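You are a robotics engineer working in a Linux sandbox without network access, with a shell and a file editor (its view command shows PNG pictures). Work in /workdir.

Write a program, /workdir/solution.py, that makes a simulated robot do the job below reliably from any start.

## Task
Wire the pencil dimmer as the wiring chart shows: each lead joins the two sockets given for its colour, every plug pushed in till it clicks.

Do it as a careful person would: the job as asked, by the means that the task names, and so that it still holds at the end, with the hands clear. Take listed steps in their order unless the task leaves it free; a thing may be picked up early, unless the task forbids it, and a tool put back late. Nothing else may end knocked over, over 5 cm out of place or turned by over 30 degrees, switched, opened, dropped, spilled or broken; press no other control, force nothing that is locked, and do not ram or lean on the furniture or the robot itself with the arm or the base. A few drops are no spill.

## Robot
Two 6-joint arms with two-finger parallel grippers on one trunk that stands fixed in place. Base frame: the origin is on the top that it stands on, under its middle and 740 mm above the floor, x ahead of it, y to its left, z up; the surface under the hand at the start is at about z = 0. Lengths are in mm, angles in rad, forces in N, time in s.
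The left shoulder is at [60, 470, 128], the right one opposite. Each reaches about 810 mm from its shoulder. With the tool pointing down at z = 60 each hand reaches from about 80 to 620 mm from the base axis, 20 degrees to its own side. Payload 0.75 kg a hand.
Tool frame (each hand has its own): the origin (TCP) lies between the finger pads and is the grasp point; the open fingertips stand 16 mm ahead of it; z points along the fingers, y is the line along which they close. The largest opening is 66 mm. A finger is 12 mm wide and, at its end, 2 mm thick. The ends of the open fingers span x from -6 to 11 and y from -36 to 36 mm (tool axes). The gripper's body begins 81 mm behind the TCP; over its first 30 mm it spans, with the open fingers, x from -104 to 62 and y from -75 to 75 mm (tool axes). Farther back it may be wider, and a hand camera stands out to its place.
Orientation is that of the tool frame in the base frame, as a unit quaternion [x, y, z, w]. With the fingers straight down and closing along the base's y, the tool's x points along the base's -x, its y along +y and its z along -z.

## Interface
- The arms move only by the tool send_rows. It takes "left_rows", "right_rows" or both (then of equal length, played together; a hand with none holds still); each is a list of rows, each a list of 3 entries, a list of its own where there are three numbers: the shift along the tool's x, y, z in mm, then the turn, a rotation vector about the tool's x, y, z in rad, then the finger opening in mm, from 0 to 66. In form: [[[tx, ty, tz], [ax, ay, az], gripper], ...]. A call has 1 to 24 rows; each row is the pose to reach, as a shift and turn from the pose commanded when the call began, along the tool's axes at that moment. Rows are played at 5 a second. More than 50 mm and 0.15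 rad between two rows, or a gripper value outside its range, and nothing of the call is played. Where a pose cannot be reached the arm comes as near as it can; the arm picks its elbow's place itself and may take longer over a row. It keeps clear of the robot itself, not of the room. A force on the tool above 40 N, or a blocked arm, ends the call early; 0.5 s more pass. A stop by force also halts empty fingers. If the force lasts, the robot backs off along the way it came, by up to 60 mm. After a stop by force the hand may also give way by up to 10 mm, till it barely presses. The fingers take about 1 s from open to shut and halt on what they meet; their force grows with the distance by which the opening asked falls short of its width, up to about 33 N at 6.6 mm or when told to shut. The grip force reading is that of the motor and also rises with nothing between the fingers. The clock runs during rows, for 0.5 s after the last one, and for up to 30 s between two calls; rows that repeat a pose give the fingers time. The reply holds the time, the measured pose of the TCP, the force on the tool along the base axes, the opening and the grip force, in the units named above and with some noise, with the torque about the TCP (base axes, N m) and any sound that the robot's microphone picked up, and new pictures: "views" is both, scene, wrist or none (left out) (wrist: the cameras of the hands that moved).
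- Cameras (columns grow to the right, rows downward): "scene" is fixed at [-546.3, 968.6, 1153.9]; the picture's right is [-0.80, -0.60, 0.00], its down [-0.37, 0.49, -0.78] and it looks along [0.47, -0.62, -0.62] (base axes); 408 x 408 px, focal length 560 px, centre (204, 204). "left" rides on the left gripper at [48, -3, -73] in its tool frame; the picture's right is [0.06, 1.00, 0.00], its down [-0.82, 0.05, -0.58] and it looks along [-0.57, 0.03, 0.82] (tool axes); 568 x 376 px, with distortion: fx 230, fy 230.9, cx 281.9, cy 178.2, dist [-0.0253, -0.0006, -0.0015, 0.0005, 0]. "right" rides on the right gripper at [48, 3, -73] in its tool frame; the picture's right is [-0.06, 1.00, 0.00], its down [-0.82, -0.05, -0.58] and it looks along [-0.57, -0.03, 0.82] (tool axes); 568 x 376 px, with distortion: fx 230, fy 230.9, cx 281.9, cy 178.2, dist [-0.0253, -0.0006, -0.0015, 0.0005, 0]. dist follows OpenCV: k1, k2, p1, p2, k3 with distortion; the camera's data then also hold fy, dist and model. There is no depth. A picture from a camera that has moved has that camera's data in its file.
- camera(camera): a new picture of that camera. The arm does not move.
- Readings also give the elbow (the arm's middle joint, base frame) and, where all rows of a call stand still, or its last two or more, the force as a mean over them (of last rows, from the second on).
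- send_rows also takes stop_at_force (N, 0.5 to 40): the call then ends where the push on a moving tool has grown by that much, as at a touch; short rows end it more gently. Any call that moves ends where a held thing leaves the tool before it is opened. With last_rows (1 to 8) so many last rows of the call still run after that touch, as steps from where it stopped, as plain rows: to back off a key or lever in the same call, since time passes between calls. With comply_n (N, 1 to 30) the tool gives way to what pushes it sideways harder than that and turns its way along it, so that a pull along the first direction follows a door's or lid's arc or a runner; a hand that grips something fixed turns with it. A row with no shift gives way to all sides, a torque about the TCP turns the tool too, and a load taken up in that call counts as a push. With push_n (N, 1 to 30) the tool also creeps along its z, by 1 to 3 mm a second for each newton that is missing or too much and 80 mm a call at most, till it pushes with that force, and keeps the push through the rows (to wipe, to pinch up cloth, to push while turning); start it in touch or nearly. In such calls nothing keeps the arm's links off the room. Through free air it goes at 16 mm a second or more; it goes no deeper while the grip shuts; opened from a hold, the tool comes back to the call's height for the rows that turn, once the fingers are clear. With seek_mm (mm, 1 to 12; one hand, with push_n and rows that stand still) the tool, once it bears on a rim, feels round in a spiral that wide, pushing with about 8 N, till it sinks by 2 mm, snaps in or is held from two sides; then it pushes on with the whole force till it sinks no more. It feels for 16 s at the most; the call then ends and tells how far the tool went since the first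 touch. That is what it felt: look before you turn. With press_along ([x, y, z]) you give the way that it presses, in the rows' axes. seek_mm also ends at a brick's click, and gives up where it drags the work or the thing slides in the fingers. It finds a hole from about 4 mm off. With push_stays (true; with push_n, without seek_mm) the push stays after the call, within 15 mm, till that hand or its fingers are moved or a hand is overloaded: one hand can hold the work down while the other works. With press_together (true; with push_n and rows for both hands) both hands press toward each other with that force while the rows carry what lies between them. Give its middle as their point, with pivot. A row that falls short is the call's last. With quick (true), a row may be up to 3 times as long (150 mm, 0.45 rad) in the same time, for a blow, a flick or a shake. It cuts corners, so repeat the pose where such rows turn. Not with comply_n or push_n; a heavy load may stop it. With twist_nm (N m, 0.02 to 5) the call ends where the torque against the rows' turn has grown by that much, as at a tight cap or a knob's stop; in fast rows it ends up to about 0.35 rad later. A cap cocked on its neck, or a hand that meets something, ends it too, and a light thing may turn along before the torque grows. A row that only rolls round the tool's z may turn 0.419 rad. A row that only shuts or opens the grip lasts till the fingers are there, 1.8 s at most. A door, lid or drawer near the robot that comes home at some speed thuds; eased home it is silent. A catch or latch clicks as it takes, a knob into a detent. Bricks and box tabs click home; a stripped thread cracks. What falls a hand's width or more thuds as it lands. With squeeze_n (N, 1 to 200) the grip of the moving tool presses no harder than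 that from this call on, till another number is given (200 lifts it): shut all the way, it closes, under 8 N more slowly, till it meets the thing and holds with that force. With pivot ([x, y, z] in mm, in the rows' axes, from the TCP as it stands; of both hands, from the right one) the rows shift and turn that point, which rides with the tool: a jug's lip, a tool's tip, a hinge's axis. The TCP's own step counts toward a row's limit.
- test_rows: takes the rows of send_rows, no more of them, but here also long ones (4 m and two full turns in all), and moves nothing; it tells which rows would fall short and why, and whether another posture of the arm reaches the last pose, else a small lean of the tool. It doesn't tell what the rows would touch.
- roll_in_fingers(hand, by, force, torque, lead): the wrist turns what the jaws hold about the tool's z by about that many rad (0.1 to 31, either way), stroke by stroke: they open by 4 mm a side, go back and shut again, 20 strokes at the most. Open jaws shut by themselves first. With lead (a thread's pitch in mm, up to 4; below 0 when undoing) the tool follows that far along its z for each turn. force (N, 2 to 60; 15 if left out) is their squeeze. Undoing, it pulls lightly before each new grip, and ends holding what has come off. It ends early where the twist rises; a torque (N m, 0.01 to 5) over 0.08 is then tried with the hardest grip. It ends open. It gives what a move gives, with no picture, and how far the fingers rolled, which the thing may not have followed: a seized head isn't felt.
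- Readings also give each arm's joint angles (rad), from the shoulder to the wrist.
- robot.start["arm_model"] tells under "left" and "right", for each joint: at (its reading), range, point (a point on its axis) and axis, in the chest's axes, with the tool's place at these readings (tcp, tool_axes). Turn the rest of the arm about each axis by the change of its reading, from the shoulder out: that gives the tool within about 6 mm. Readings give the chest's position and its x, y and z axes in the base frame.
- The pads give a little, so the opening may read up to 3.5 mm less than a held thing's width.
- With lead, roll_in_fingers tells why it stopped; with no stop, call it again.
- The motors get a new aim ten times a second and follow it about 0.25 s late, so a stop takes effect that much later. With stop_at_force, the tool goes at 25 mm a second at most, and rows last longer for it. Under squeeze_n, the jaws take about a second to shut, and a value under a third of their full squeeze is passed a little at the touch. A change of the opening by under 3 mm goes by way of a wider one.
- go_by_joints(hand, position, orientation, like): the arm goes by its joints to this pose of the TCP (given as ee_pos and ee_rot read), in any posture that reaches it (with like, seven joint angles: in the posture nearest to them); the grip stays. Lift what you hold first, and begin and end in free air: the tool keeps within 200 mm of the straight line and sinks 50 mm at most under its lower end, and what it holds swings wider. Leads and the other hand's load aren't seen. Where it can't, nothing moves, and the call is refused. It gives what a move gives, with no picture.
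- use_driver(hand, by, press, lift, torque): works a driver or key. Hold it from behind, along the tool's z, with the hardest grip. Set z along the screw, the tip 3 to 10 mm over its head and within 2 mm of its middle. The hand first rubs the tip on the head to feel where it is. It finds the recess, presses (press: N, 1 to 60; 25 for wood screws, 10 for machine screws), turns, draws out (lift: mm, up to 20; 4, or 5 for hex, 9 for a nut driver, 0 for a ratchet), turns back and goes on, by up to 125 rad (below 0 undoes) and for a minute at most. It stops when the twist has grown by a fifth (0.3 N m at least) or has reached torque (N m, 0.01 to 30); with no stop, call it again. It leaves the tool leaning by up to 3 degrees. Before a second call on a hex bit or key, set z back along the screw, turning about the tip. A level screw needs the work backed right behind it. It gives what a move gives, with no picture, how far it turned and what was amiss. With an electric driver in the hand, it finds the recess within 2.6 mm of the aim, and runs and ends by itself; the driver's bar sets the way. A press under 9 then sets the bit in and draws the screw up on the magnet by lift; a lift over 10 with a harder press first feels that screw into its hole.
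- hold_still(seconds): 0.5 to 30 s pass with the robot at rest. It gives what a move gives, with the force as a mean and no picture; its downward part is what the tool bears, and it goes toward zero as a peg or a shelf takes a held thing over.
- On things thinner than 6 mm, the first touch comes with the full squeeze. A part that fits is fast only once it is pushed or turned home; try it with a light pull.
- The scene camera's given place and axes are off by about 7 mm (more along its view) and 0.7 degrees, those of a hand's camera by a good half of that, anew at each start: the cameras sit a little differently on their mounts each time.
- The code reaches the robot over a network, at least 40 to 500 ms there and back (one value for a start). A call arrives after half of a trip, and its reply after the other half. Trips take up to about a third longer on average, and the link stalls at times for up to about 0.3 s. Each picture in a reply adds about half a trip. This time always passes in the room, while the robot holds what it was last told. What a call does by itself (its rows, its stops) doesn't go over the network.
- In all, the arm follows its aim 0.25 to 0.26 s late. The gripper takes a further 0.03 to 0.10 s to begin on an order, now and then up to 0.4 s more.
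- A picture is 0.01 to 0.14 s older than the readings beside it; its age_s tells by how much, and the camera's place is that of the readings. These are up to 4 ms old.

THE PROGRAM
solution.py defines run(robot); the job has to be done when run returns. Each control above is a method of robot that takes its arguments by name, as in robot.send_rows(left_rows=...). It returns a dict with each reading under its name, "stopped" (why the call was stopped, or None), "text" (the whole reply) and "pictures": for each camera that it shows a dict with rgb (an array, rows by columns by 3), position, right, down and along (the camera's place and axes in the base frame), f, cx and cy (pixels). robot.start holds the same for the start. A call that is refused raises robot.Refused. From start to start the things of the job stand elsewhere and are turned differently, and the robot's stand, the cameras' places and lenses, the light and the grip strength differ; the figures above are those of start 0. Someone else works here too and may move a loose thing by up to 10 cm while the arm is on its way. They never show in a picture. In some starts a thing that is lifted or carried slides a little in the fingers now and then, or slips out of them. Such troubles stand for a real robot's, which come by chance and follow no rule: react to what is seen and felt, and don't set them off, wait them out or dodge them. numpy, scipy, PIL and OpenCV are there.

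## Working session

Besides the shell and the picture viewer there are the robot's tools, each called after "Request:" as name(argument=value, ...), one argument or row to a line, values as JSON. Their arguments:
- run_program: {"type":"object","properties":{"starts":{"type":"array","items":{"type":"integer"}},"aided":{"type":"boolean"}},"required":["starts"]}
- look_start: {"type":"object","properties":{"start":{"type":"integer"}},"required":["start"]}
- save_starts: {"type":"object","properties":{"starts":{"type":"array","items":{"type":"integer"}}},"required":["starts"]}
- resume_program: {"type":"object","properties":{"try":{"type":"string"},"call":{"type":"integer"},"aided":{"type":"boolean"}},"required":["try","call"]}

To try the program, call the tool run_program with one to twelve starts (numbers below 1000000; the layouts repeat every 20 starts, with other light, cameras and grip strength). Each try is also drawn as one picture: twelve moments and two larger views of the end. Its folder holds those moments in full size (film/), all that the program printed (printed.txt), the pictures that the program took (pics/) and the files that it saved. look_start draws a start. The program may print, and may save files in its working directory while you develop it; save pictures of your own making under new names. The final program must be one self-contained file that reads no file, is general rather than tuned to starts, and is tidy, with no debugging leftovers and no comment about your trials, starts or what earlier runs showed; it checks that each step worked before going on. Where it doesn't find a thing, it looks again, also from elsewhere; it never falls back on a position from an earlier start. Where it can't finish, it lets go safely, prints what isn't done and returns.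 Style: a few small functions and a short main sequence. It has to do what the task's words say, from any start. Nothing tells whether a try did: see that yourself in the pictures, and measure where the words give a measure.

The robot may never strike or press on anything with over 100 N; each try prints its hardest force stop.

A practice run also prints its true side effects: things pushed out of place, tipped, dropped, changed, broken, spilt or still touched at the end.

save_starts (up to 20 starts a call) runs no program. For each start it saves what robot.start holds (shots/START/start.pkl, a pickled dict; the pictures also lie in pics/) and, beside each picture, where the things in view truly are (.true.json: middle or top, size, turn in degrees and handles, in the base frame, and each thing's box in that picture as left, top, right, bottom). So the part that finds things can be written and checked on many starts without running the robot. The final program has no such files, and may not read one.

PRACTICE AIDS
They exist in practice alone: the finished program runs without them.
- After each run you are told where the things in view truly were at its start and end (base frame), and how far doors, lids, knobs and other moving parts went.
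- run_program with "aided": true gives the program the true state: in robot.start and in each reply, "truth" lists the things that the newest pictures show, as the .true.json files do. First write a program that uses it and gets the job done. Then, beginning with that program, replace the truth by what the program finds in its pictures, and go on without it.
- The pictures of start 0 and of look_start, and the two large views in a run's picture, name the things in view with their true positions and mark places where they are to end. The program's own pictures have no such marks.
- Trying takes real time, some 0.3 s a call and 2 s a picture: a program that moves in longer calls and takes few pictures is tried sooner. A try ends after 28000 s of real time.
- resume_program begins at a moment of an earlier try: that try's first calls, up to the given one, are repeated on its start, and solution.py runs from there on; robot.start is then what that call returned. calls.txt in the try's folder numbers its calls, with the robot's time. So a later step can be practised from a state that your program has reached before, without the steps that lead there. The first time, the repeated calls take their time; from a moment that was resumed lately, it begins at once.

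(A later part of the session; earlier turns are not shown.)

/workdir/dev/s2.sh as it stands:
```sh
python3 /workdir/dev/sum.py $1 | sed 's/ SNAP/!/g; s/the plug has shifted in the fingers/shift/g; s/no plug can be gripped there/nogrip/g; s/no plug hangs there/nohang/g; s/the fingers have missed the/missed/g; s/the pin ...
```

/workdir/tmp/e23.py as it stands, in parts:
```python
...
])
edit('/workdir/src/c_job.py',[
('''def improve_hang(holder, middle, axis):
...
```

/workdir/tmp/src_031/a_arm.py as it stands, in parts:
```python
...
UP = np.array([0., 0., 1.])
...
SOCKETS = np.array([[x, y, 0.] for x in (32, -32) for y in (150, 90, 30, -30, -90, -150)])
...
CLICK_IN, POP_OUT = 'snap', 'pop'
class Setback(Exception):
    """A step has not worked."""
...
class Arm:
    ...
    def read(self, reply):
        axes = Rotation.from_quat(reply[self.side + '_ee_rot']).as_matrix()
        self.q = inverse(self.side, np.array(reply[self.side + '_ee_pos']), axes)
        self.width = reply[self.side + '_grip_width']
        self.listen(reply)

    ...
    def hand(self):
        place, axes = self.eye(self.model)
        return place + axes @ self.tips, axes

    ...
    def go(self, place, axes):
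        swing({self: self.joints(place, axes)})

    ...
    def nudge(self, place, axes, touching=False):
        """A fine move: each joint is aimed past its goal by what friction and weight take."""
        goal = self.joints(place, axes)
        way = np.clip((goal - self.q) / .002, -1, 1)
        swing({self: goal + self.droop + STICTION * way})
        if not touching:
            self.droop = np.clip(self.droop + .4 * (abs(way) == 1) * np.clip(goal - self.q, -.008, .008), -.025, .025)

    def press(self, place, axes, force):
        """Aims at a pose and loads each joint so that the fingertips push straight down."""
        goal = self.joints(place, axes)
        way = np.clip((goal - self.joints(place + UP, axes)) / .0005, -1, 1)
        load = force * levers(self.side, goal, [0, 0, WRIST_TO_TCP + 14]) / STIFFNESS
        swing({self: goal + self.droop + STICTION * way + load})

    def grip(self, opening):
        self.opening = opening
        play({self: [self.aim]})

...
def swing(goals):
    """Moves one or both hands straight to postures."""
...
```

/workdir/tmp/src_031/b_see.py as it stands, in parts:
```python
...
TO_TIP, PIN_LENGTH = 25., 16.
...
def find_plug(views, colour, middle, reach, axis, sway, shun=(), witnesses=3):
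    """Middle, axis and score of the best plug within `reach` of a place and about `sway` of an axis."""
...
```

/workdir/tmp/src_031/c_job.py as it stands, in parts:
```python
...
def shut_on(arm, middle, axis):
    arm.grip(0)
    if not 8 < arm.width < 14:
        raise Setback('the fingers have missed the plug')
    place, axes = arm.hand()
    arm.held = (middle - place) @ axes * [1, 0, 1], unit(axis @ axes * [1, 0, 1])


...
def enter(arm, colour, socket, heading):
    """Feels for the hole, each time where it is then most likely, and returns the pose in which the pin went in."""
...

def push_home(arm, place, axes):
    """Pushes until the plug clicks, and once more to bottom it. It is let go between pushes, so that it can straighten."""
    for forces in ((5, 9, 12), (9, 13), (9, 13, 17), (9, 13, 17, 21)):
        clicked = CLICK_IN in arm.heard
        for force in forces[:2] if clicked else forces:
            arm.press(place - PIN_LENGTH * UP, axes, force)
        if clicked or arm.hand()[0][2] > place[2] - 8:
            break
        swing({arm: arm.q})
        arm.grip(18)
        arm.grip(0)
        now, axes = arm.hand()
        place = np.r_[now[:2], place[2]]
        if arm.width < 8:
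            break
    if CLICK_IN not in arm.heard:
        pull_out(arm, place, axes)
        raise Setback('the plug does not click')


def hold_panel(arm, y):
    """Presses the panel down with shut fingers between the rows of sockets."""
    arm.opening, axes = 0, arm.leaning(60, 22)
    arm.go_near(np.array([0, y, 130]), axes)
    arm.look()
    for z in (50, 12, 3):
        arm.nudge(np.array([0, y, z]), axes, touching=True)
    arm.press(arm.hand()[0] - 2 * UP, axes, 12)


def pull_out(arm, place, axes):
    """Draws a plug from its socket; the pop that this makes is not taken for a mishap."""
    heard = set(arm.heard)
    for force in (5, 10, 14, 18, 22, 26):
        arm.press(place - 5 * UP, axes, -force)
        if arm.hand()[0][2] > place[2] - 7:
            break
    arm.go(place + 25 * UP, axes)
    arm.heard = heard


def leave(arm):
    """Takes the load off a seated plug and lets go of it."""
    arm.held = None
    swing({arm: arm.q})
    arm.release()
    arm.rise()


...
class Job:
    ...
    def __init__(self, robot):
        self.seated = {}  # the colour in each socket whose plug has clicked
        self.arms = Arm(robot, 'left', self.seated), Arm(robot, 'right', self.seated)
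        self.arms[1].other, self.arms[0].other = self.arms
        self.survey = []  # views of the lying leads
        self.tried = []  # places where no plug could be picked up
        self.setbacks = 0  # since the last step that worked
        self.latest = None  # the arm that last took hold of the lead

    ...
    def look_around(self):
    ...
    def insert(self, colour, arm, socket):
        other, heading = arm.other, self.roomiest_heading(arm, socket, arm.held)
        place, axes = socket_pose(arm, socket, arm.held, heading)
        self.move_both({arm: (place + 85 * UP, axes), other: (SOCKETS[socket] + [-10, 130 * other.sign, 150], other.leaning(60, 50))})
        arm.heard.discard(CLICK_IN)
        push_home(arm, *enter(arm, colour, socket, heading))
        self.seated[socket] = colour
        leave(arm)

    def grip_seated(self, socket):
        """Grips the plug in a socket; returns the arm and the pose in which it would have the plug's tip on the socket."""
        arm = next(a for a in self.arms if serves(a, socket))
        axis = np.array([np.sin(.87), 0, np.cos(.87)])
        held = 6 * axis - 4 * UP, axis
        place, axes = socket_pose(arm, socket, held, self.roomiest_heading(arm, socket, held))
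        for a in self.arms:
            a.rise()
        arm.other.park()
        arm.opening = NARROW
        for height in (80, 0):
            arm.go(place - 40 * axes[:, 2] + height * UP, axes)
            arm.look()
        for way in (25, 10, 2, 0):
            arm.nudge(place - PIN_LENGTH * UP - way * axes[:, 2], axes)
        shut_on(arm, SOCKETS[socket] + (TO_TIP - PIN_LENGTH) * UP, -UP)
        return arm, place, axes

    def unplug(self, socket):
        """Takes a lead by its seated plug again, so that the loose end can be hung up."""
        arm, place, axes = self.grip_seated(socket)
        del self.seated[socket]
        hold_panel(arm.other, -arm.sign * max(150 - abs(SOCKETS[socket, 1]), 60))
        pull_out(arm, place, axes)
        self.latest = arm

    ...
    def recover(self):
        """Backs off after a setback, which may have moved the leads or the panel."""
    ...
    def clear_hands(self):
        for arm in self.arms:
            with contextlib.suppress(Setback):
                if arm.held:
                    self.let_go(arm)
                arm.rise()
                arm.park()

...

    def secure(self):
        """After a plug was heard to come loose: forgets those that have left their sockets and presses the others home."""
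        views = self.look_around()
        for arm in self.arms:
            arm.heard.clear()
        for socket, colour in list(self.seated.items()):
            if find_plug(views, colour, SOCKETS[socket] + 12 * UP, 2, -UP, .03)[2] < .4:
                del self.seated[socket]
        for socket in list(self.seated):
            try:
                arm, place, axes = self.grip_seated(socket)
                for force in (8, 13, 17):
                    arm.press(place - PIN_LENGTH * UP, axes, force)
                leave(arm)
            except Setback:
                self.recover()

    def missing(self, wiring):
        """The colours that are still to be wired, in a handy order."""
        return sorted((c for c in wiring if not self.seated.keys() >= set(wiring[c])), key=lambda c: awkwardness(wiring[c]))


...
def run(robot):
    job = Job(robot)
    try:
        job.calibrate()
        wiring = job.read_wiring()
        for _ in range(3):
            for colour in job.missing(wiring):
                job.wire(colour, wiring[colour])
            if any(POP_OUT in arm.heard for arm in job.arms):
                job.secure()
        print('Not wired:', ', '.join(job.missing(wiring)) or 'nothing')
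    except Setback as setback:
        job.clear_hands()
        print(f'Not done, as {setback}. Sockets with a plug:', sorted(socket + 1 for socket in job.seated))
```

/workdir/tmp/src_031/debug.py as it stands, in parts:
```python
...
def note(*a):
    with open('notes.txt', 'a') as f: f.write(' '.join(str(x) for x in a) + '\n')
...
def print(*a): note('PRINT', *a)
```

```bash
cd /workdir && python3 - <<'E'
p='src/c_job.py'; s=open(p).read()
def rep(a,b):
    global s
    assert s.count(a)==1,a
    s=s.replace(a,b)
def between(a,b,new):
    global s
    i=s.index(a); j=s.index(b,i); s=s[:i]+new+s[j:]
between('def push_home','def hold_panel','''def regrip(arm, socket):
    """Lets go of a plug in its socket, so that it can straighten. One that has yet to click is then taken deeper between the pads."""
    swing({arm: arm.q})
    arm.grip(18)
    if CLICK_IN not in arm.heard:
        place, axes = arm.hand()
        forth = np.cross(axes[:, 1], UP)
        arm.nudge(place + ((SOCKETS[socket] - place) @ forth + 4) * forth, axes, touching=True)
    arm.grip(0)


def push_home(arm, socket, place, axes):
    """Pushes until the plug clicks, and once more to bottom it. Returns whether it has clicked."""
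    for forces in ((5, 9, 12), (9, 13), (9, 13, 17), (9, 13, 17, 21)):
        clicked = CLICK_IN in arm.heard
        for force in forces[:2] if clicked else forces:
            arm.press(place - PIN_LENGTH * UP, axes, force)
        if clicked or arm.hand()[0][2] > place[2] - 8:
            break
        regrip(arm, socket)
        now, axes = arm.hand()
        place = np.r_[now[:2], place[2]]
        if arm.width < 8:
            break
    return CLICK_IN in arm.heard


''')
between('def pull_out','def leave','''def pull_out(arm, socket, place, axes):
    """Draws a plug from its socket; once it has come away with the fingers, its pop is not taken for a mishap."""
    heard = set(arm.heard)
    for force in (5, 10, 14, 18, 22, 26):
        arm.press(place - 5 * UP, axes, -force)
        if arm.hand()[0][2] > place[2] - 7:
            break
    arm.go(place + 25 * UP, axes)
    shut_on(arm, SOCKETS[socket] + (TO_TIP + 25) * UP, -UP)
    del arm.seated[socket]
    arm.heard = heard


''')
rep('''    """Takes the load off a seated plug and lets go of it."""
    arm.held = None
''','''    """Takes the load off a seated plug and lets go of it."""
''')
rep("        self.seated = {}  # the colour in each socket whose plug has clicked\n",
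    "        self.seated = {}  # the colour of the plug that stands in each socket\n        self.clicked = {}  # whether that plug has clicked\n")
rep('''        push_home(arm, *enter(arm, colour, socket, heading))
        self.seated[socket] = colour
''','''        place, axes = enter(arm, colour, socket, heading)
        arm.held, self.seated[socket], self.clicked[socket] = None, colour, False
        if push_home(arm, socket, place, axes):
            self.clicked[socket] = True
        elif arm.width > 8:
            pull_out(arm, socket, place, axes)
            raise Setback('the plug does not click')
''')
rep('''-UP)
        return arm, place, axes
''','''-UP)
        arm.held = None  # not to be lifted after a setback
        return arm, place, axes
''')
rep('''        del self.seated[socket]
        hold_panel(''','''        hold_panel(''')
rep('''        pull_out(arm, place, axes)
        self.latest''','''        pull_out(arm, socket, place, axes)
        self.latest''')
between('    def secure(','    def missing(','''    def press_again(self, socket):
        arm, place, axes = self.grip_seated(socket)
        arm.heard.discard(CLICK_IN)
        for force in (8, 13, 17):
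            arm.press(place - PIN_LENGTH * UP, axes, force)
        self.clicked[socket] |= CLICK_IN in arm.heard
        leave(arm)

    def doubtful(self):
        """The sockets whose plugs have not clicked, or all of them after a plug was heard to come loose."""
        popped = any(POP_OUT in arm.heard for arm in self.arms)
        return [socket for socket in self.seated if popped or not self.clicked[socket]]

    def secure(self, sockets):
        """Forgets the plugs that have left these sockets and presses the others home."""
        views = self.look_around()
        for arm in self.arms:
            arm.heard.clear()
        for socket in sockets:
            try:
                if find_plug(views, self.seated[socket], SOCKETS[socket] + 12 * UP, 2, -UP, .03)[2] < .4:
                    del self.seated[socket]
                else:
                    self.press_again(socket)
            except Setback:
                self.recover()
        self.clear_hands()

''')
rep('''            if any(POP_OUT in arm.heard for arm in job.arms):
                job.secure()
        print('Not wired:', ', '.join(job.missing(wiring)) or 'nothing')
''','''            if job.doubtful():
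                job.secure(job.doubtful())
        loose = [f'socket {socket + 1} (its plug may be loose)' for socket in job.doubtful()]
        print('Not wired:', ', '.join(job.missing(wiring) + loose) or 'nothing')
''')
open(p,'w').write(s)
E
cat > src/faults3.py <<'E'

# weak pushes: socket 6 and 3 are abandoned unclicked, socket 8 and 7 are pulled out, socket 10 gets a setback in mid push
_ph3, DONE3 = push_home, set()
def push_home(arm, socket, place, axes):
    if socket in DONE3 or socket not in (5, 2, 7, 6, 9): return _ph3(arm, socket, place, axes)
    DONE3.add(socket); note('FAULT weak', socket)
    for force in (0, 1, 2, 3):
        if arm.hand()[0][2] < place[2] - 8: break
        arm.press(place - 9 * UP, axes, force)
    if socket == 9: raise Setback('injected')
    regrip(arm, socket)
    if CLICK_IN in arm.heard: return _ph3(arm, socket, place, axes)
    if socket in (5, 2):
        arm.grip(18); p, ax = arm.hand(); arm.go(p - 12 * np.cross(ax[:, 1], UP), ax); arm.grip(0)
    return False
E
python3 dev/mk2.py a_arm,b_see,c_job,debug,faults3
```

```text
(no output)
```

Request:
run_program(
  starts=[404,317,411],
  aided=true,
)

```text
start 404: the program ran to its end; ended at 1745 s after 1109 calls; force stops 0; side effects: none; picture: runs/032_start404/film.png
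truly, at the start (base frame, mm): red patch lead middle [237.0, 240.0, 15.0]; red banana plug middle [216.0, 146.0, 18.0], turned 178.0 degrees; red banana plug middle [258.0, 146.0, 18.0], turned 178.0 degrees; yellow patch lead middle [237.0, -430.0, 15.0]; yellow banana plug middle [216.0, -336.0, 18.0], turned 178.0 degrees; yellow banana plug middle [258.0, -336.0, 18.0], turned 178.0 degrees; green patch lead middle [335.0, 240.0, 15.0]; green banana plug middle [314.0, 146.0, 18.0], turned 178.0 degrees; green banana plug middle [356.0, 146.0, 18.0], turned 178.0 degrees; blue patch lead middle [335.0, -430.0, 15.0]; blue banana plug middle [314.0, -336.0, 18.0], turned 178.0 degrees; blue banana plug middle [356.0, -336.0, 18.0], turned 178.0 degrees; orange patch lead middle [433.0, 240.0, 15.0]; orange banana plug middle [412.0, 146.0, 18.0], turned 178.0 degrees; orange banana plug middle [454.0, 146.0, 18.0], turned 178.0 degrees; black patch lead middle [433.0, -430.0, 15.0]
truly, at the end (base frame, mm): red patch lead middle [321.0, 42.0, 78.0]; red banana plug middle [302.0, 55.0, 46.0], turned 26.0 degrees; red banana plug middle [366.0, 55.0, 46.0], turned 57.0 degrees; yellow patch lead middle [342.0, -74.0, 71.0]; yellow banana plug middle [302.0, -5.0, 46.0], turned 145.0 degrees; yellow banana plug middle [302.0, -125.0, 46.0], turned 6.0 degrees; green patch lead middle [329.0, -127.0, 70.0]; green banana plug middle [302.0, -65.0, 46.0], turned 178.0 degrees; green banana plug middle [302.0, -185.0, 46.0], turned -11.0 degrees; blue patch lead middle [346.0, -223.0, 72.0]; blue banana plug middle [366.0, -245.0, 46.0], turned 13.0 degrees; blue banana plug middle [302.0, -245.0, 46.0], turned -71.0 degrees; orange patch lead middle [343.0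, -141.0, 65.0]; orange banana plug middle [366.0, -65.0, 46.0], turned 16.0 degrees; orange banana plug middle [366.0, -185.0, 46.0], turned -14.0 degrees; black patch lead middle [401.0, -75.0, 66.0]

start 317: the program ran to its end; ended at 1771 s after 1242 calls; force stops 0; side effects: red patch a is still touched; red patch is still touched; picture: runs/032_start317/film.png
truly, at the start (base frame, mm): red patch lead middle [237.0, 240.0, 15.0]; red banana plug middle [216.0, 146.0, 18.0], turned 178.0 degrees; red banana plug middle [258.0, 146.0, 18.0], turned 178.0 degrees; yellow patch lead middle [237.0, -430.0, 15.0]; yellow banana plug middle [216.0, -336.0, 18.0], turned 178.0 degrees; yellow banana plug middle [258.0, -336.0, 18.0], turned 178.0 degrees; green patch lead middle [335.0, 240.0, 15.0]; green banana plug middle [314.0, 146.0, 18.0], turned 178.0 degrees; green banana plug middle [356.0, 146.0, 18.0], turned 178.0 degrees; blue patch lead middle [335.0, -430.0, 15.0]; blue banana plug middle [314.0, -336.0, 18.0], turned 178.0 degrees; blue banana plug middle [356.0, -336.0, 18.0], turned 178.0 degrees; orange patch lead middle [433.0, 240.0, 15.0]; orange banana plug middle [412.0, 146.0, 18.0], turned 178.0 degrees; orange banana plug middle [454.0, 146.0, 18.0], turned 178.0 degrees; black patch lead middle [433.0, -430.0, 15.0]
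truly, at the end (base frame, mm): red patch lead middle [209.0, -30.0, 471.0]; red banana plug middle [229.0, -12.0, 418.0], turned 95.0 degrees; red banana plug middle [257.0, -20.0, 401.0], turned -99.0 degrees; yellow patch lead middle [343.0, -76.0, 74.0]; yellow banana plug middle [304.0, -5.0, 46.0], turned 145.0 degrees; yellow banana plug middle [303.0, -126.0, 53.0], turned -1.0 degrees; green patch lead middle [327.0, -127.0, 66.0]; green banana plug middle [303.0, -65.0, 46.0], turned 179.0 degrees; blue patch lead middle [348.0, -205.0, 98.0]; blue banana plug middle [366.0, -247.0, 52.0], turned 36.0 degrees; orange patch lead middle [346.0, -142.0, 64.0]; orange banana plug middle [367.0, -66.0, 46.0], turned 15.0 degrees; orange banana plug middle [367.0, -186.0, 46.0], turned -12.0 degrees; black patch lead middle [392.0, -88.0, 75.0]; black banana plug middle [368.0, -6.0, 46.0], turned 175.0 degrees; dimmer panel middle [335.0, -96.0, 38.0], turned -90.0 degrees

start 411: the program ran to its end; ended at 1425 s after 1092 calls; force stops 1, the hardest at 40 N; side effects: none; picture: runs/032_start411/film.png
truly, at the start (base frame, mm): red patch lead middle [237.0, 190.0, 15.0]; red banana plug middle [216.0, 97.0, 18.0], turned 178.0 degrees; red banana plug middle [258.0, 97.0, 18.0], turned 178.0 degrees; yellow patch lead middle [237.0, -479.0, 15.0]; yellow banana plug middle [216.0, -386.0, 18.0], turned 178.0 degrees; yellow banana plug middle [258.0, -386.0, 18.0], turned 178.0 degrees; green patch lead middle [335.0, 190.0, 15.0]; green banana plug middle [314.0, 97.0, 18.0], turned 178.0 degrees; green banana plug middle [356.0, 97.0, 18.0], turned 178.0 degrees; blue patch lead middle [335.0, -480.0, 15.0]; blue banana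 plug middle [314.0, -386.0, 18.0], turned 178.0 degrees; blue banana plug middle [356.0, -386.0, 18.0], turned 178.0 degrees; orange patch lead middle [433.0, 190.0, 15.0]; orange banana plug middle [412.0, 97.0, 18.0], turned 178.0 degrees; orange banana plug middle [454.0, 97.0, 18.0], turned 178.0 degrees; black patch lead middle [433.0, -479.0, 15.0]
truly, at the end (base frame, mm): red patch lead middle [338.0, -17.0, 79.0]; red banana plug middle [368.0, 4.0, 46.0], turned 177.0 degrees; red banana plug middle [304.0, 4.0, 46.0], turned -8.0 degrees; yellow patch lead middle [349.0, -113.0, 80.0]; yellow banana plug middle [304.0, -56.0, 46.0], turned 141.0 degrees; yellow banana plug middle [304.0, -176.0, 46.0], turned 6.0 degrees; green patch lead middle [336.0, -182.0, 57.0]; green banana plug middle [303.0, -116.0, 47.0], turned -149.0 degrees; green banana plug middle [304.0, -236.0, 46.0], turned -15.0 degrees; blue patch lead middle [348.0, -265.0, 103.0]; blue banana plug middle [367.0, -296.0, 50.0], turned 14.0 degrees; blue banana plug middle [304.0, -296.0, 46.0], turned -128.0 degrees; orange patch lead middle [405.0, -173.0, 65.0]; orange banana plug middle [368.0, -116.0, 49.0], turned 141.0 degrees; orange banana plug middle [368.0, -236.0, 46.0], turned -16.0 degrees; black patch lead middle [403.0, -124.0, 66.0]
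```

```bash
cd /workdir && ls && ls src dev tmp | head -120 && wc -l src/*.py && bash dev/s2.sh 032
```

```text
dev
pics
runs
shots
solution.py
src
start0
tmp
dev:
aid.py
base.py
cal1.py
cal2.py
col1.py
crops.py
e1.py
e2.py
e3.py
e4.py
e5.py
es.py
ev.py
f.sh
fake.py
fin1.py
fin2.py
geo1.py
geo2.py
geo3.py
inh.py
ins.py
ins2.py
lib.py
logs.py
mk.py
mk2.py
mkset.py
moved.py
n.sh
s2.sh
show.py
sum.py
sv.py

src:
a_arm.py
b_see.py
c_job.py
debug.py
faults.py
faults2.py
faults3.py
x1.py
x2.py
x3.py
x4.py
x5.py

tmp:
a_old.py
ag.py
b_see_14.py
bl.py
c1.py
c2.py
c_job_14.py
cal.pkl
charts.pkl
charts.png
e23.py
ed.py
f2.py
fd.py
final_v1.py
final_v2.py
fr.pkl
fr.py
fr2.py
fr3.py
fr4.py
hg.py
hh.py
i2.pkl
i2.py
info.py
inh_15_0.pkl
inh_15_13.pkl
inh_15_2.pkl
inh_15_5.pkl
inh_15_6.pkl
inh_15_7.pkl
inh_16_1.pkl
inh_16_10.pkl
inh_16_11.pkl
inh_16_12.pkl
inh_16_14.pkl
inh_16_15.pkl
inh_16_16.pkl
inh_16_19.pkl
inh_16_3.pkl
inh_16_4.pkl
inh_16_8.pkl
inh_16_9.pkl
inh_17_20.pkl
inh_17_22.pkl
inh_17_25.pkl
inh_17_26.pkl
inh_17_27.pkl
inh_17_33.pkl
inh_17_37.pkl
inh_17_38.pkl
kin.py
lag.py
lg.py
mont.py
nud.pkl
o1
o2
p1.py
p2.py
p3.py
p4.py
ph.py
ph2.py
ph3.py
pm.py
pm2.py
pres.py
  427 src/a_arm.py
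  155 src/b_see.py
  526 src/c_job.py
  114 src/debug.py
   43 src/faults.py
   48 src/faults2.py
   15 src/faults3.py
  106 src/x1.py
   21 src/x2.py
   11 src/x3.py
   27 src/x4.py
   25 src/x5.py
 1518 total
032_start317 chart ok 
  orange: |26 |65 |82 *noclick* |116 |120 |134 e0p1! |160 e1p5! 
  yellow: |420 |433 |450 *noclick* |482 |486 |500 e0p1! |529 *injected* 
  red: |734 |747 |767 e0p1! |795 |809 |811 *noclick* |845 |850 POP |875 *nohang* |908 *nohang* |939 *nohang* |969 *there is no room to grip the plug* |999 *there is no room to grip the plug* |1027 *nohang* |1064 |1104 *nohang* |1137 *nohang* |1168 *nohang* |1199 *there is no room to grip the plug* |1227 *there is no room to grip the plug* 
  PRINT EXC       ^^^^^^^^^^^^^^^^^^^^^^^^^^^^^^ 
032_start404 chart ok 
  orange: |26 |65 |82 *noclick* |116 |120 |134 e0p2! |162 e0p3! 
  yellow: |388 |401 |418 *noclick* |452 |456 |470 e0p2! |497 *injected* 
  red: |655 |668 |688 e0p1! |715 |729 |731 *noclick* |764 |769 POP |794 |815 |820 |834 |840 |855 |861 |886 e0p1! |913 |927 |929 e0p2! e0p5! e0p5! 
  PRINT Not wired: nothing 
032_start411 chart ok 
  yellow: |312 |325 |342 *noclick* |376 |380 |394 e0p1! |421 *injected* 
  red: |581 |594 |614 e0p2! |642 |656 |658 *noclick* |692 |697 POP |722 |741 |746 |760 |766 |791 e0p2! |819 |833 |835 e0p2! e0p5! 
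  PRINT Not wired: socket 3 (its plug may be loose), socket 6 (its plug may be loose) 
```

```bash
cd /workdir && cat src/c_job.py
```

```text
# ---------------------------------------------------------------- grips

# What a hand holds: a plug's middle and axis in the hand's axes, or one of these.
BY_WIRE, ASKEW = 'by its wire', 'askew'
WIRE_HOLD, THINNEST = 65., .25
LIKELY, PLAIN = .65, .85
SEEMS_NEARER = 1.  # blur makes a held plug look this much nearer to the camera than it is


def serves(arm, socket):
    return arm.sign * SOCKETS[socket, 1] > 0


def grip_angle(axis):
    return np.degrees(np.arctan2(axis[0], axis[2]))


def usable(held):
    """Whether a plug can go into a socket as it is held."""
    return isinstance(held, tuple) and 30 < grip_angle(held[1]) < 61 and -4 < held[0] @ held[1] < 15


def grasp_axes(axis, below, angle):
    """Hand axes with the fingers at an angle (degrees) to a plug, the camera on the side `below`."""
    below, angle = unit(below - axis * (below @ axis)), np.radians(angle)
    x, z = np.sin(angle) * axis + np.cos(angle) * below, np.cos(angle) * axis - np.sin(angle) * below
    return np.column_stack([x, np.cross(z, x), z])


def shut_on(arm, middle, axis):
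    arm.grip(0)
    if not 8 < arm.width < 14:
        raise Setback('the fingers have missed the plug')
    place, axes = arm.hand()
    arm.held = (middle - place) @ axes * [1, 0, 1], unit(axis @ axes * [1, 0, 1])


def socket_pose(arm, socket, held, heading):
    """The pose of a hand in which the plug that it holds stands upright with its tip on a socket."""
    middle, axis = held
    axes = arm.leaning(heading, grip_angle(axis))
    return SOCKETS[socket] - axes @ (middle + TO_TIP * axis), axes


def measure_grip(arm, colour, place, axes):
    """Looks at the held plug on the way down to a socket. The pictures tell its middle well, its lean only roughly."""
    views = []
    for height in (75, 50, 25):
        arm.go(place + height * UP, axes)
        views.append(arm.look())
    for view in views:
        view.place, view.axes = views[-1].place, views[-1].axes
    (place, axes), (middle, axis) = arm.hand(), arm.held
    middle, seen_axis, score = find_plug(views, colour, place + axes @ middle, 10, axes @ axis, .05)
    middle, seen_axis = (middle - place) @ axes, seen_axis @ axes
    axis = unit(axis + seen_axis) if np.linalg.norm(seen_axis - axis) < .17 else seen_axis
    arm.held = (middle, axis) if score > PLAIN else ASKEW


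def touch(arm, spot, axes):
    """Sets the pin down and presses lightly. Returns where it first touched and whether it sank in."""
    for height in (14, 8, 5, 3, 2.5, 2, 1.5):
        arm.nudge(spot + height * UP, axes, touching=height == 14)
        if height <= 3 and np.linalg.norm((arm.hand()[0] - spot)[:2]) < .9:
            break
    arm.nudge(spot - 1.5 * UP, axes, touching=True)
    first = now = arm.hand()[0]
    for force in (4, 7, 7):
        arm.press(np.r_[spot[:2], now[2] - 1.5], axes, force)
        now = arm.hand()[0]
        if now[2] < first[2] - 4:
            return now, True
    return first, False


def enter(arm, colour, socket, heading):
    """Feels for the hole, each time where it is then most likely, and returns the pose in which the pin went in."""
    place, axes = socket_pose(arm, socket, arm.held, heading)
    forth, aside = np.mgrid[-7:7.1:.25, -5:5.1:.25].reshape(2, -1, 1)
    offsets = (forth - SEEMS_NEARER) * np.cross(axes[:, 1], UP) + aside * axes[:, 1]
    odds = 1 / (6 + forth ** 2 + 3 * aside ** 2).ravel()
    for _ in range(9):
        measure_grip(arm, colour, place, axes)
        if not usable(arm.held) or abs(axes[:, 2] @ UP + arm.held[1][2]) > .08:
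            raise Setback('the plug has shifted in the fingers')
        place, axes = socket_pose(arm, socket, arm.held, heading)
        reached, sank = touch(arm, place + offsets[odds.argmax()], axes)
        if sank:
            return np.r_[reached[:2], place[2]], axes
        odds *= np.clip(np.linalg.norm((place + offsets - reached)[:, :2], axis=1) / 1.9, .5, 1) ** 3
    arm.held = ASKEW
    raise Setback('the pin does not find the hole')


def regrip(arm, socket):
    """Lets go of a plug in its socket, so that it can straighten. One that has yet to click is then taken deeper between the pads."""
    swing({arm: arm.q})
    arm.grip(18)
    if CLICK_IN not in arm.heard:
        place, axes = arm.hand()
        forth = np.cross(axes[:, 1], UP)
        arm.nudge(place + ((SOCKETS[socket] - place) @ forth + 4) * forth, axes, touching=True)
    arm.grip(0)


def push_home(arm, socket, place, axes):
    """Pushes until the plug clicks, and once more to bottom it. Returns whether it has clicked."""
    for forces in ((5, 9, 12), (9, 13), (9, 13, 17), (9, 13, 17, 21)):
        clicked = CLICK_IN in arm.heard
        for force in forces[:2] if clicked else forces:
            arm.press(place - PIN_LENGTH * UP, axes, force)
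        if clicked or arm.hand()[0][2] > place[2] - 8:
            break
        regrip(arm, socket)
        now, axes = arm.hand()
        place = np.r_[now[:2], place[2]]
        if arm.width < 8:
            break
    return CLICK_IN in arm.heard


def hold_panel(arm, y):
    """Presses the panel down with shut fingers between the rows of sockets."""
    arm.opening, axes = 0, arm.leaning(60, 22)
    arm.go_near(np.array([0, y, 130]), axes)
    arm.look()
    for z in (50, 12, 3):
        arm.nudge(np.array([0, y, z]), axes, touching=True)
    arm.press(arm.hand()[0] - 2 * UP, axes, 12)


def pull_out(arm, socket, place, axes):
    """Draws a plug from its socket; once it has come away with the fingers, its pop is not taken for a mishap."""
    heard = set(arm.heard)
    for force in (5, 10, 14, 18, 22, 26):
        arm.press(place - 5 * UP, axes, -force)
        if arm.hand()[0][2] > place[2] - 7:
            break
    arm.go(place + 25 * UP, axes)
    shut_on(arm, SOCKETS[socket] + (TO_TIP + 25) * UP, -UP)
    del arm.seated[socket]
    arm.heard = heard


def leave(arm):
    """Takes the load off a seated plug and lets go of it."""
    swing({arm: arm.q})
    arm.release()
    arm.rise()


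# ---------------------------------------------------------------- the job

class Job:
    """One hand lifts a lead by a plug, the other takes the end that hangs down, then the plugs go in one by one."""

    def __init__(self, robot):
        self.seated = {}  # the colour of the plug that stands in each socket
        self.clicked = {}  # whether that plug has clicked
        self.arms = Arm(robot, 'left', self.seated), Arm(robot, 'right', self.seated)
        self.arms[1].other, self.arms[0].other = self.arms
        self.survey = []  # views of the lying leads
        self.tried = []  # places where no plug could be picked up
        self.setbacks = 0  # since the last step that worked
        self.latest = None  # the arm that last took hold of the lead

    @property
    def hanging_place(self):
        return np.array([-110, -self.arms[1].model[PANEL_PLACE][1], 330])

    @property
    def least_score(self):
        """How well a plug has to be seen; less will do after setbacks."""
        return LIKELY * .9 ** min(self.setbacks, 3)

    def calibrate(self):
        for arm in self.arms:
            arm.other.park()
            arm.calibrate()
        arm.park()

    def read_wiring(self):
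        for (x, z, tilt), arm in itertools.product(((20, 190, 62), (60, 190, 52), (20, 220, 52)), self.arms):
            arm.go_near(np.array([x, 100, z]), arm.leaning(20, tilt))
            wiring = read_chart(arm.look())
            arm.park()
            if wiring:
                return wiring
        raise Setback('the chart cannot be read')

    def look_around(self):
        views = []
        for arm in self.arms:
            for x, y, tilt in ((40, 250, 5), (-10, 150, 10), (-65, 260, 5), (-100, 140, 5), (-130, 260, -5), (-160, 150, -10)):
                arm.go_near(np.array([x, arm.sign * y, 175]), arm.leaning(0, tilt))
                views.append(arm.look())
            arm.park()
        return views

    def look_at(self, arm, target, heading, tilt, distance=85):
        place, axes = target - distance * arm.leaning(heading, tilt + 10)[:, 2], arm.leaning(heading, tilt)
        while clearance(arm, place, axes, self.seated) < 30 and place[2] < 150:
            place = place + 10 * UP
        arm.go_near(place, axes)
        return arm.look()

    def plan_pick(self, middle, axis, sockets):
        """Merit, arm, place and axes of the best grip on a lying plug; a flat grip can go into a socket as it is."""
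        plans = []
        for arm, angle, flip in itertools.product(self.arms, (48, 54, 75, 90, 110), (1, -1)):
            axes = grasp_axes(axis, UP, angle) * [flip, flip, 1]
            place = middle - 3 * axis
            place[2] = max(place[2] - 4, floor_under(place) + 4.5)
            ease = min(clearance(arm, place, axes, self.seated), 7, 50 * min(slack(arm.joints(place + z * UP, axes)) for z in (0, 90)))
            flat = angle < 60 and flip == 1 and any(serves(arm, s) for s in sockets)
            plans.append((ease + 2 * flat - abs(angle - (48 if flat else 90)) / 50 + arm.sign * middle[1] / 500, arm, place, axes))
        return max(plans, key=lambda plan: plan[0])

    def choose_plug(self, colour, sockets):
        """Middle and axis of the plug by which a lying lead is best picked up."""
        self.survey = self.survey or self.look_around()
        plugs = []
        for _ in range(3):
            shun = self.tried + [plug[0] for plug in plugs]
            plugs.append(find_plug(self.survey, colour, np.array([-60, 0, -8]), [212, 440, 24], np.zeros(3), [1, 1, .25], shun))
        best = max(plug[2] for plug in plugs)
        middle, axis, score = max(plugs, key=lambda p: self.plan_pick(*p[:2], sockets)[0] + 40 * min(p[2], .88 * best) - p[0][0] / 100)
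        if score < .2:
            self.tried = []
            raise Setback('no plug is in sight')
        self.tried = [*self.tried[-1:], middle]
        return middle, axis

    def pick_up(self, colour, sockets):
        middle, axis = self.choose_plug(colour, sockets)
        arm = self.plan_pick(middle, axis, sockets)[1]
        arm.go_near(np.r_[min(middle[0], 20), middle[1], 150], arm.leaning(80, 20))
        views = [self.look_at(arm, middle, heading, 15) for heading in (80, -20)]
        middle, axis, score = find_plug(views, colour, middle, 24, np.zeros(3), [1, 1, .3])
        merit, chosen, place, axes = self.plan_pick(middle, axis, sockets)
        if score < self.least_score or merit < -3:
            raise Setback('no plug can be gripped there')
        if chosen is not arm:
            arm.rise()
            arm.park()
            arm = chosen
        arm.opening = NARROW
        arm.go_near(np.r_[min(place[0], 20), place[1], 130], axes)
        arm.go(place + 45 * UP, axes)
        if find_plug([arm.look()], colour, middle, 3, axis, .05)[2] < self.least_score:
            raise Setback('the plug has moved')
        for height in (22, 10, 3, 0):
            arm.nudge(place + height * UP, axes, touching=height < 5)
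        shut_on(arm, middle, axis)
        self.tried, self.latest = [], arm

    def hang(self, arm):
        """Lifts a lead clear, turned anew after each setback; returns where its free end should be, and how far off."""
        arm.other.rise()
        arm.other.park()
        arm.rise()
        x, y, z = arm.hand()[0]
        if z < 280:
            arm.go_near(np.array([min(x, 30), y, 320]), arm.leaning(70, 48))
        arm.go_near(self.hanging_place, arm.leaning(50 + 35 * (self.setbacks % 3), 48))
        return arm.hand()[0] + [25, 0, -230], 80

    def present(self, arm, socket):
        """Holds the plug that hangs from the gripped wire out to the other hand; returns the same as hang."""
        arm.other.park()
        heading = (90, 108, 72)[self.setbacks % 3]
        arm.go_near(np.array([-90, SOCKETS[socket, 1] + 50 * arm.sign, 160]), arm.leaning(heading, 66))
        return arm.hand()[0] - WIRE_HOLD * UP, 35

    def sight(self, arm, colour, guess, doubt):
        """Two views of a hanging plug, its middle and its axis, once it has been seen at the same place twice."""
        arm.opening = WIDE
        views, last, raised = [], None, False
        for heading in (50, 90, 45, 95, 55, 100, 40, 80, 45, 85):
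            target, distance = (guess, 55 + 1.25 * doubt) if last is None else (last, 90)
            views.append(self.look_at(arm, target, heading, 46, distance))
            if len(views) < 2:
                continue
            middle, axis, score = find_plug(views[-2:], colour, guess, doubt * np.array([1, 1, .75]), -UP, .4)
            if score < self.least_score or last is None or np.linalg.norm(middle - last) > 4:
                last = middle if score > self.least_score + .2 - .03 * len(views) else None
            elif middle[2] < 78 and not raised:
                arm.other.rise(arm.other.hand()[0][2] + 100 - middle[2])
                views, last, raised = [], None, True
            else:
                return views[-2:], middle, axis
        raise Setback('no plug hangs there')

    def take_end(self, arm, colour, guess, doubt, by_wire=False):
        """Takes the end that hangs down. A kinked wire is first taken by its plug, to be drawn straight."""
        views, middle, axis = self.sight(arm, colour, guess, doubt)
        if by_wire and (axis[2] < -.95 or arm is self.latest):
            self.take_wire(arm, colour, views, middle + WIRE_HOLD * UP)
        else:
            self.take_plug(arm, colour, views, middle, axis)
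        self.latest = arm

    def take_plug(self, arm, colour, views, middle, axis):
        """Grips a hanging plug in the way in which it can go into a socket."""
        def merit(axes):
            ease = min(slack(arm.joints(middle - way * axes[:, 2], axes)) for way in (0, 40))
            turn = np.linalg.norm(rotation_vector(axes.T @ arm.leaning(50, 52)))
            return min(clearance(arm, middle, axes, self.seated), hand_gap(middle, axes, arm.other) - 8, 60 * ease, 15) - 10 * turn

        axes = max((grasp_axes(axis, -arm.leaning(heading, 90)[:, 2], 52) for heading in range(-40, 141, 10)), key=merit)
        if hand_gap(middle, axes, arm.other) < 13 or clearance(arm, middle, axes, self.seated) < 0:
            raise Setback('there is no room to grip the plug')
        back = np.cross(axes[:, 1], axis)
        arm.opening = HALF_OPEN
        arm.go(middle + 30 * back - 5 * axis, axes)
        middle, axis, _ = find_plug(views + [arm.look()], colour, middle, 4, axis, .05)
        axes = grasp_axes(axis, back, 52)
        for way in (14, 3, 0):
            arm.nudge(middle - 6 * axis + 5 * axes[:, 2] + way * back, axes)
        shut_on(arm, middle, axis)

    def take_wire(self, arm, colour, views, near):
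        """Grips a hanging wire near a place."""
        place = find_wire(views + [self.look_at(arm, near, heading, 60) for heading in (90, 50)], colour, near)
        arm.opening, axes = HALF_OPEN, arm.leaning(50, 72)
        arm.go(place - 30 * axes[:, 2], axes)
        for way in (9, -3, -7):
            arm.nudge(place - way * axes[:, 2], axes)
        arm.grip(0)
        if arm.width < THINNEST:
            raise Setback('the fingers have missed the wire')
        arm.held = BY_WIRE

    def move_both(self, poses):
        """Moves both hands together; one that is up high first steps aside."""
        for arm in self.arms:
            if arm.hand()[0][2] > 280:
                arm.go(self.hanging_place + [0, 130 * arm.sign, -90], arm.leaning(45, 48))
        swing({arm: arm.joints(*pose) for arm, pose in poses.items()})

    def let_go(self, arm):
        """Leaves a lead hanging straight from the other hand, or else lays it between the rows of sockets."""
        other = arm.other
        if not other.held:
            tethers = [s for s, colour in self.seated.items() if list(self.seated.values()).count(colour) == 1]
            outward = min([250, *(195 + arm.sign * SOCKETS[tethers, 1])])
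            arm.rise()
            for height in (120, 58):
                arm.go_near(np.array([0, arm.sign * outward, height]), arm.leaning(50, 48))
        elif arm.held is not BY_WIRE:
            self.move_both({a: (self.hanging_place + [0, 85 * a.sign, -140], a.leaning(50, 50)) for a in self.arms})
            self.move_both({other: (self.hanging_place, other.leaning(50, 48)),
                            arm: (self.hanging_place + [10, 50 * arm.sign, -205], arm.leaning(50, 65))})
            if usable(arm.held):
                arm.go_near(other.hand()[0] + [0, 10 * arm.sign, -260], arm.leaning(50, grip_angle(arm.held[1])))
        arm.release()

    def roomiest_heading(self, arm, socket, held):
        def merit(heading):
            place, axes = socket_pose(arm, socket, held, heading)
            ease = min(slack(arm.joints(place + z * UP, axes)) for z in (-PIN_LENGTH, 60))
            return min(clearance(arm, place - PIN_LENGTH * UP, axes, self.seated.keys() - {socket}), 13, 50 * ease) - abs(heading - 30) / 25
        return max(range(0, 91, 5), key=merit)

    def insert(self, colour, arm, socket):
        other, heading = arm.other, self.roomiest_heading(arm, socket, arm.held)
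        place, axes = socket_pose(arm, socket, arm.held, heading)
        self.move_both({arm: (place + 85 * UP, axes), other: (SOCKETS[socket] + [-10, 130 * other.sign, 150], other.leaning(60, 50))})
        arm.heard.discard(CLICK_IN)
        place, axes = enter(arm, colour, socket, heading)
        arm.held, self.seated[socket], self.clicked[socket] = None, colour, False
        if push_home(arm, socket, place, axes):
            self.clicked[socket] = True
        elif arm.width > 8:
            pull_out(arm, socket, place, axes)
            raise Setback('the plug does not click')
        leave(arm)

    def grip_seated(self, socket):
        """Grips the plug in a socket; returns the arm and the pose in which it would have the plug's tip on the socket."""
        arm = next(a for a in self.arms if serves(a, socket))
        axis = np.array([np.sin(.87), 0, np.cos(.87)])
        held = 6 * axis - 4 * UP, axis
        place, axes = socket_pose(arm, socket, held, self.roomiest_heading(arm, socket, held))
        for a in self.arms:
            a.rise()
        arm.other.park()
        arm.opening = NARROW
        for height in (80, 0):
            arm.go(place - 40 * axes[:, 2] + height * UP, axes)
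            arm.look()
        for way in (25, 10, 2, 0):
            arm.nudge(place - PIN_LENGTH * UP - way * axes[:, 2], axes)
        shut_on(arm, SOCKETS[socket] + (TO_TIP - PIN_LENGTH) * UP, -UP)
        arm.held = None  # not to be lifted after a setback
        return arm, place, axes

    def unplug(self, socket):
        """Takes a lead by its seated plug again, so that the loose end can be hung up."""
        arm, place, axes = self.grip_seated(socket)
        hold_panel(arm.other, -arm.sign * max(150 - abs(SOCKETS[socket, 1]), 60))
        pull_out(arm, socket, place, axes)
        self.latest = arm

    def step(self, colour, sockets):
        """Does the next thing that a lead needs, going by what the hands hold.

        A socket in the far row is filled first, so that the slack wire does not hang under the second plug.
        """
        if not self.grips_hold():
            raise Setback('the lead has slipped')
        empty = [s for s in sockets if s not in self.seated]
        holders = [arm for arm in self.arms if arm.held]
        ready = [(arm, s) for s in empty for arm in holders if serves(arm, s) and usable(arm.held)]
        spare = [arm for arm in holders if arm not in dict(ready) and (arm.held is not BY_WIRE or len(holders) > len(empty))]
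        if not holders and len(empty) == 2:
            self.pick_up(colour, sockets)
        elif not holders:
            self.unplug(*self.seated.keys() & sockets)
        elif len(holders) < len(empty):
            by_wire = ready and all(serves(holders[0], s) for s in sockets)
            self.take_end(holders[0].other, colour, *self.hang(holders[0]), by_wire)
        elif spare:
            self.let_go(min(spare, key=lambda arm: arm is self.latest))
        elif ready:
            self.insert(colour, *ready[0])
        else:
            self.take_end(holders[0].other, colour, *self.present(holders[0], empty[0]))

    def grips_hold(self):
        """Updates what the hands hold from how far they are open; False if one has lost its lead."""
        lost = [arm for arm in self.arms if arm.held and arm.width < THINNEST]
        for arm in self.arms:
            arm.held = None if arm in lost else ASKEW if isinstance(arm.held, tuple) and arm.width < 8 else arm.held
        return not lost

    def recover(self):
        """Backs off after a setback, which may have moved the leads or the panel."""
        self.survey = []
        self.grips_hold()
        for arm in self.arms:
            arm.wary = True
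            for action in ([arm.rise, arm.settle, arm.look] if arm.held else [arm.release, arm.rise, arm.settle, arm.park]):
                with contextlib.suppress(Setback):
                    action()

    def clear_hands(self):
        for arm in self.arms:
            with contextlib.suppress(Setback):
                if arm.held:
                    self.let_go(arm)
                arm.rise()
                arm.park()

    def wire(self, colour, sockets):
        """Works on a lead until both plugs are seated; after many setbacks in a row it is laid down and picked up afresh."""
        for _ in range(30):
            try:
                self.step(colour, sockets)
                self.setbacks = 0
            except Setback as setback:
                print(f'{colour} lead: {setback}')
                self.setbacks += 1
                self.recover()
                if self.setbacks % 6 == 0:
                    self.clear_hands()
            if self.seated.keys() >= set(sockets):
                break
        self.clear_hands()

    def press_again(self, socket):
        arm, place, axes = self.grip_seated(socket)
        arm.heard.discard(CLICK_IN)
        for force in (8, 13, 17):
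            arm.press(place - PIN_LENGTH * UP, axes, force)
        self.clicked[socket] |= CLICK_IN in arm.heard
        leave(arm)

    def doubtful(self):
        """The sockets whose plugs have not clicked, or all of them after a plug was heard to come loose."""
        popped = any(POP_OUT in arm.heard for arm in self.arms)
        return [socket for socket in self.seated if popped or not self.clicked[socket]]

    def secure(self, sockets):
        """Forgets the plugs that have left these sockets and presses the others home."""
        views = self.look_around()
        for arm in self.arms:
            arm.heard.clear()
        for socket in sockets:
            try:
                if find_plug(views, self.seated[socket], SOCKETS[socket] + 12 * UP, 2, -UP, .03)[2] < .4:
                    del self.seated[socket]
                else:
                    self.press_again(socket)
            except Setback:
                self.recover()
        self.clear_hands()

    def missing(self, wiring):
        """The colours that are still to be wired, in a handy order."""
        return sorted((c for c in wiring if not self.seated.keys() >= set(wiring[c])), key=lambda c: awkwardness(wiring[c]))


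def awkwardness(sockets):
    """Far row first, and last the leads at the panel's ends, which the hands have to pass over."""
    x, y, _ = SOCKETS[sockets].mean(0)
    return abs(y) > 100, -x, y


def run(robot):
    job = Job(robot)
    try:
        job.calibrate()
        wiring = job.read_wiring()
        for _ in range(3):
            for colour in job.missing(wiring):
                job.wire(colour, wiring[colour])
            if job.doubtful():
                job.secure(job.doubtful())
        loose = [f'socket {socket + 1} (its plug may be loose)' for socket in job.doubtful()]
        print('Not wired:', ', '.join(job.missing(wiring) + loose) or 'nothing')
    except Setback as setback:
        job.clear_hands()
        print(f'Not done, as {setback}. Sockets with a plug:', sorted(socket + 1 for socket in job.seated))
```

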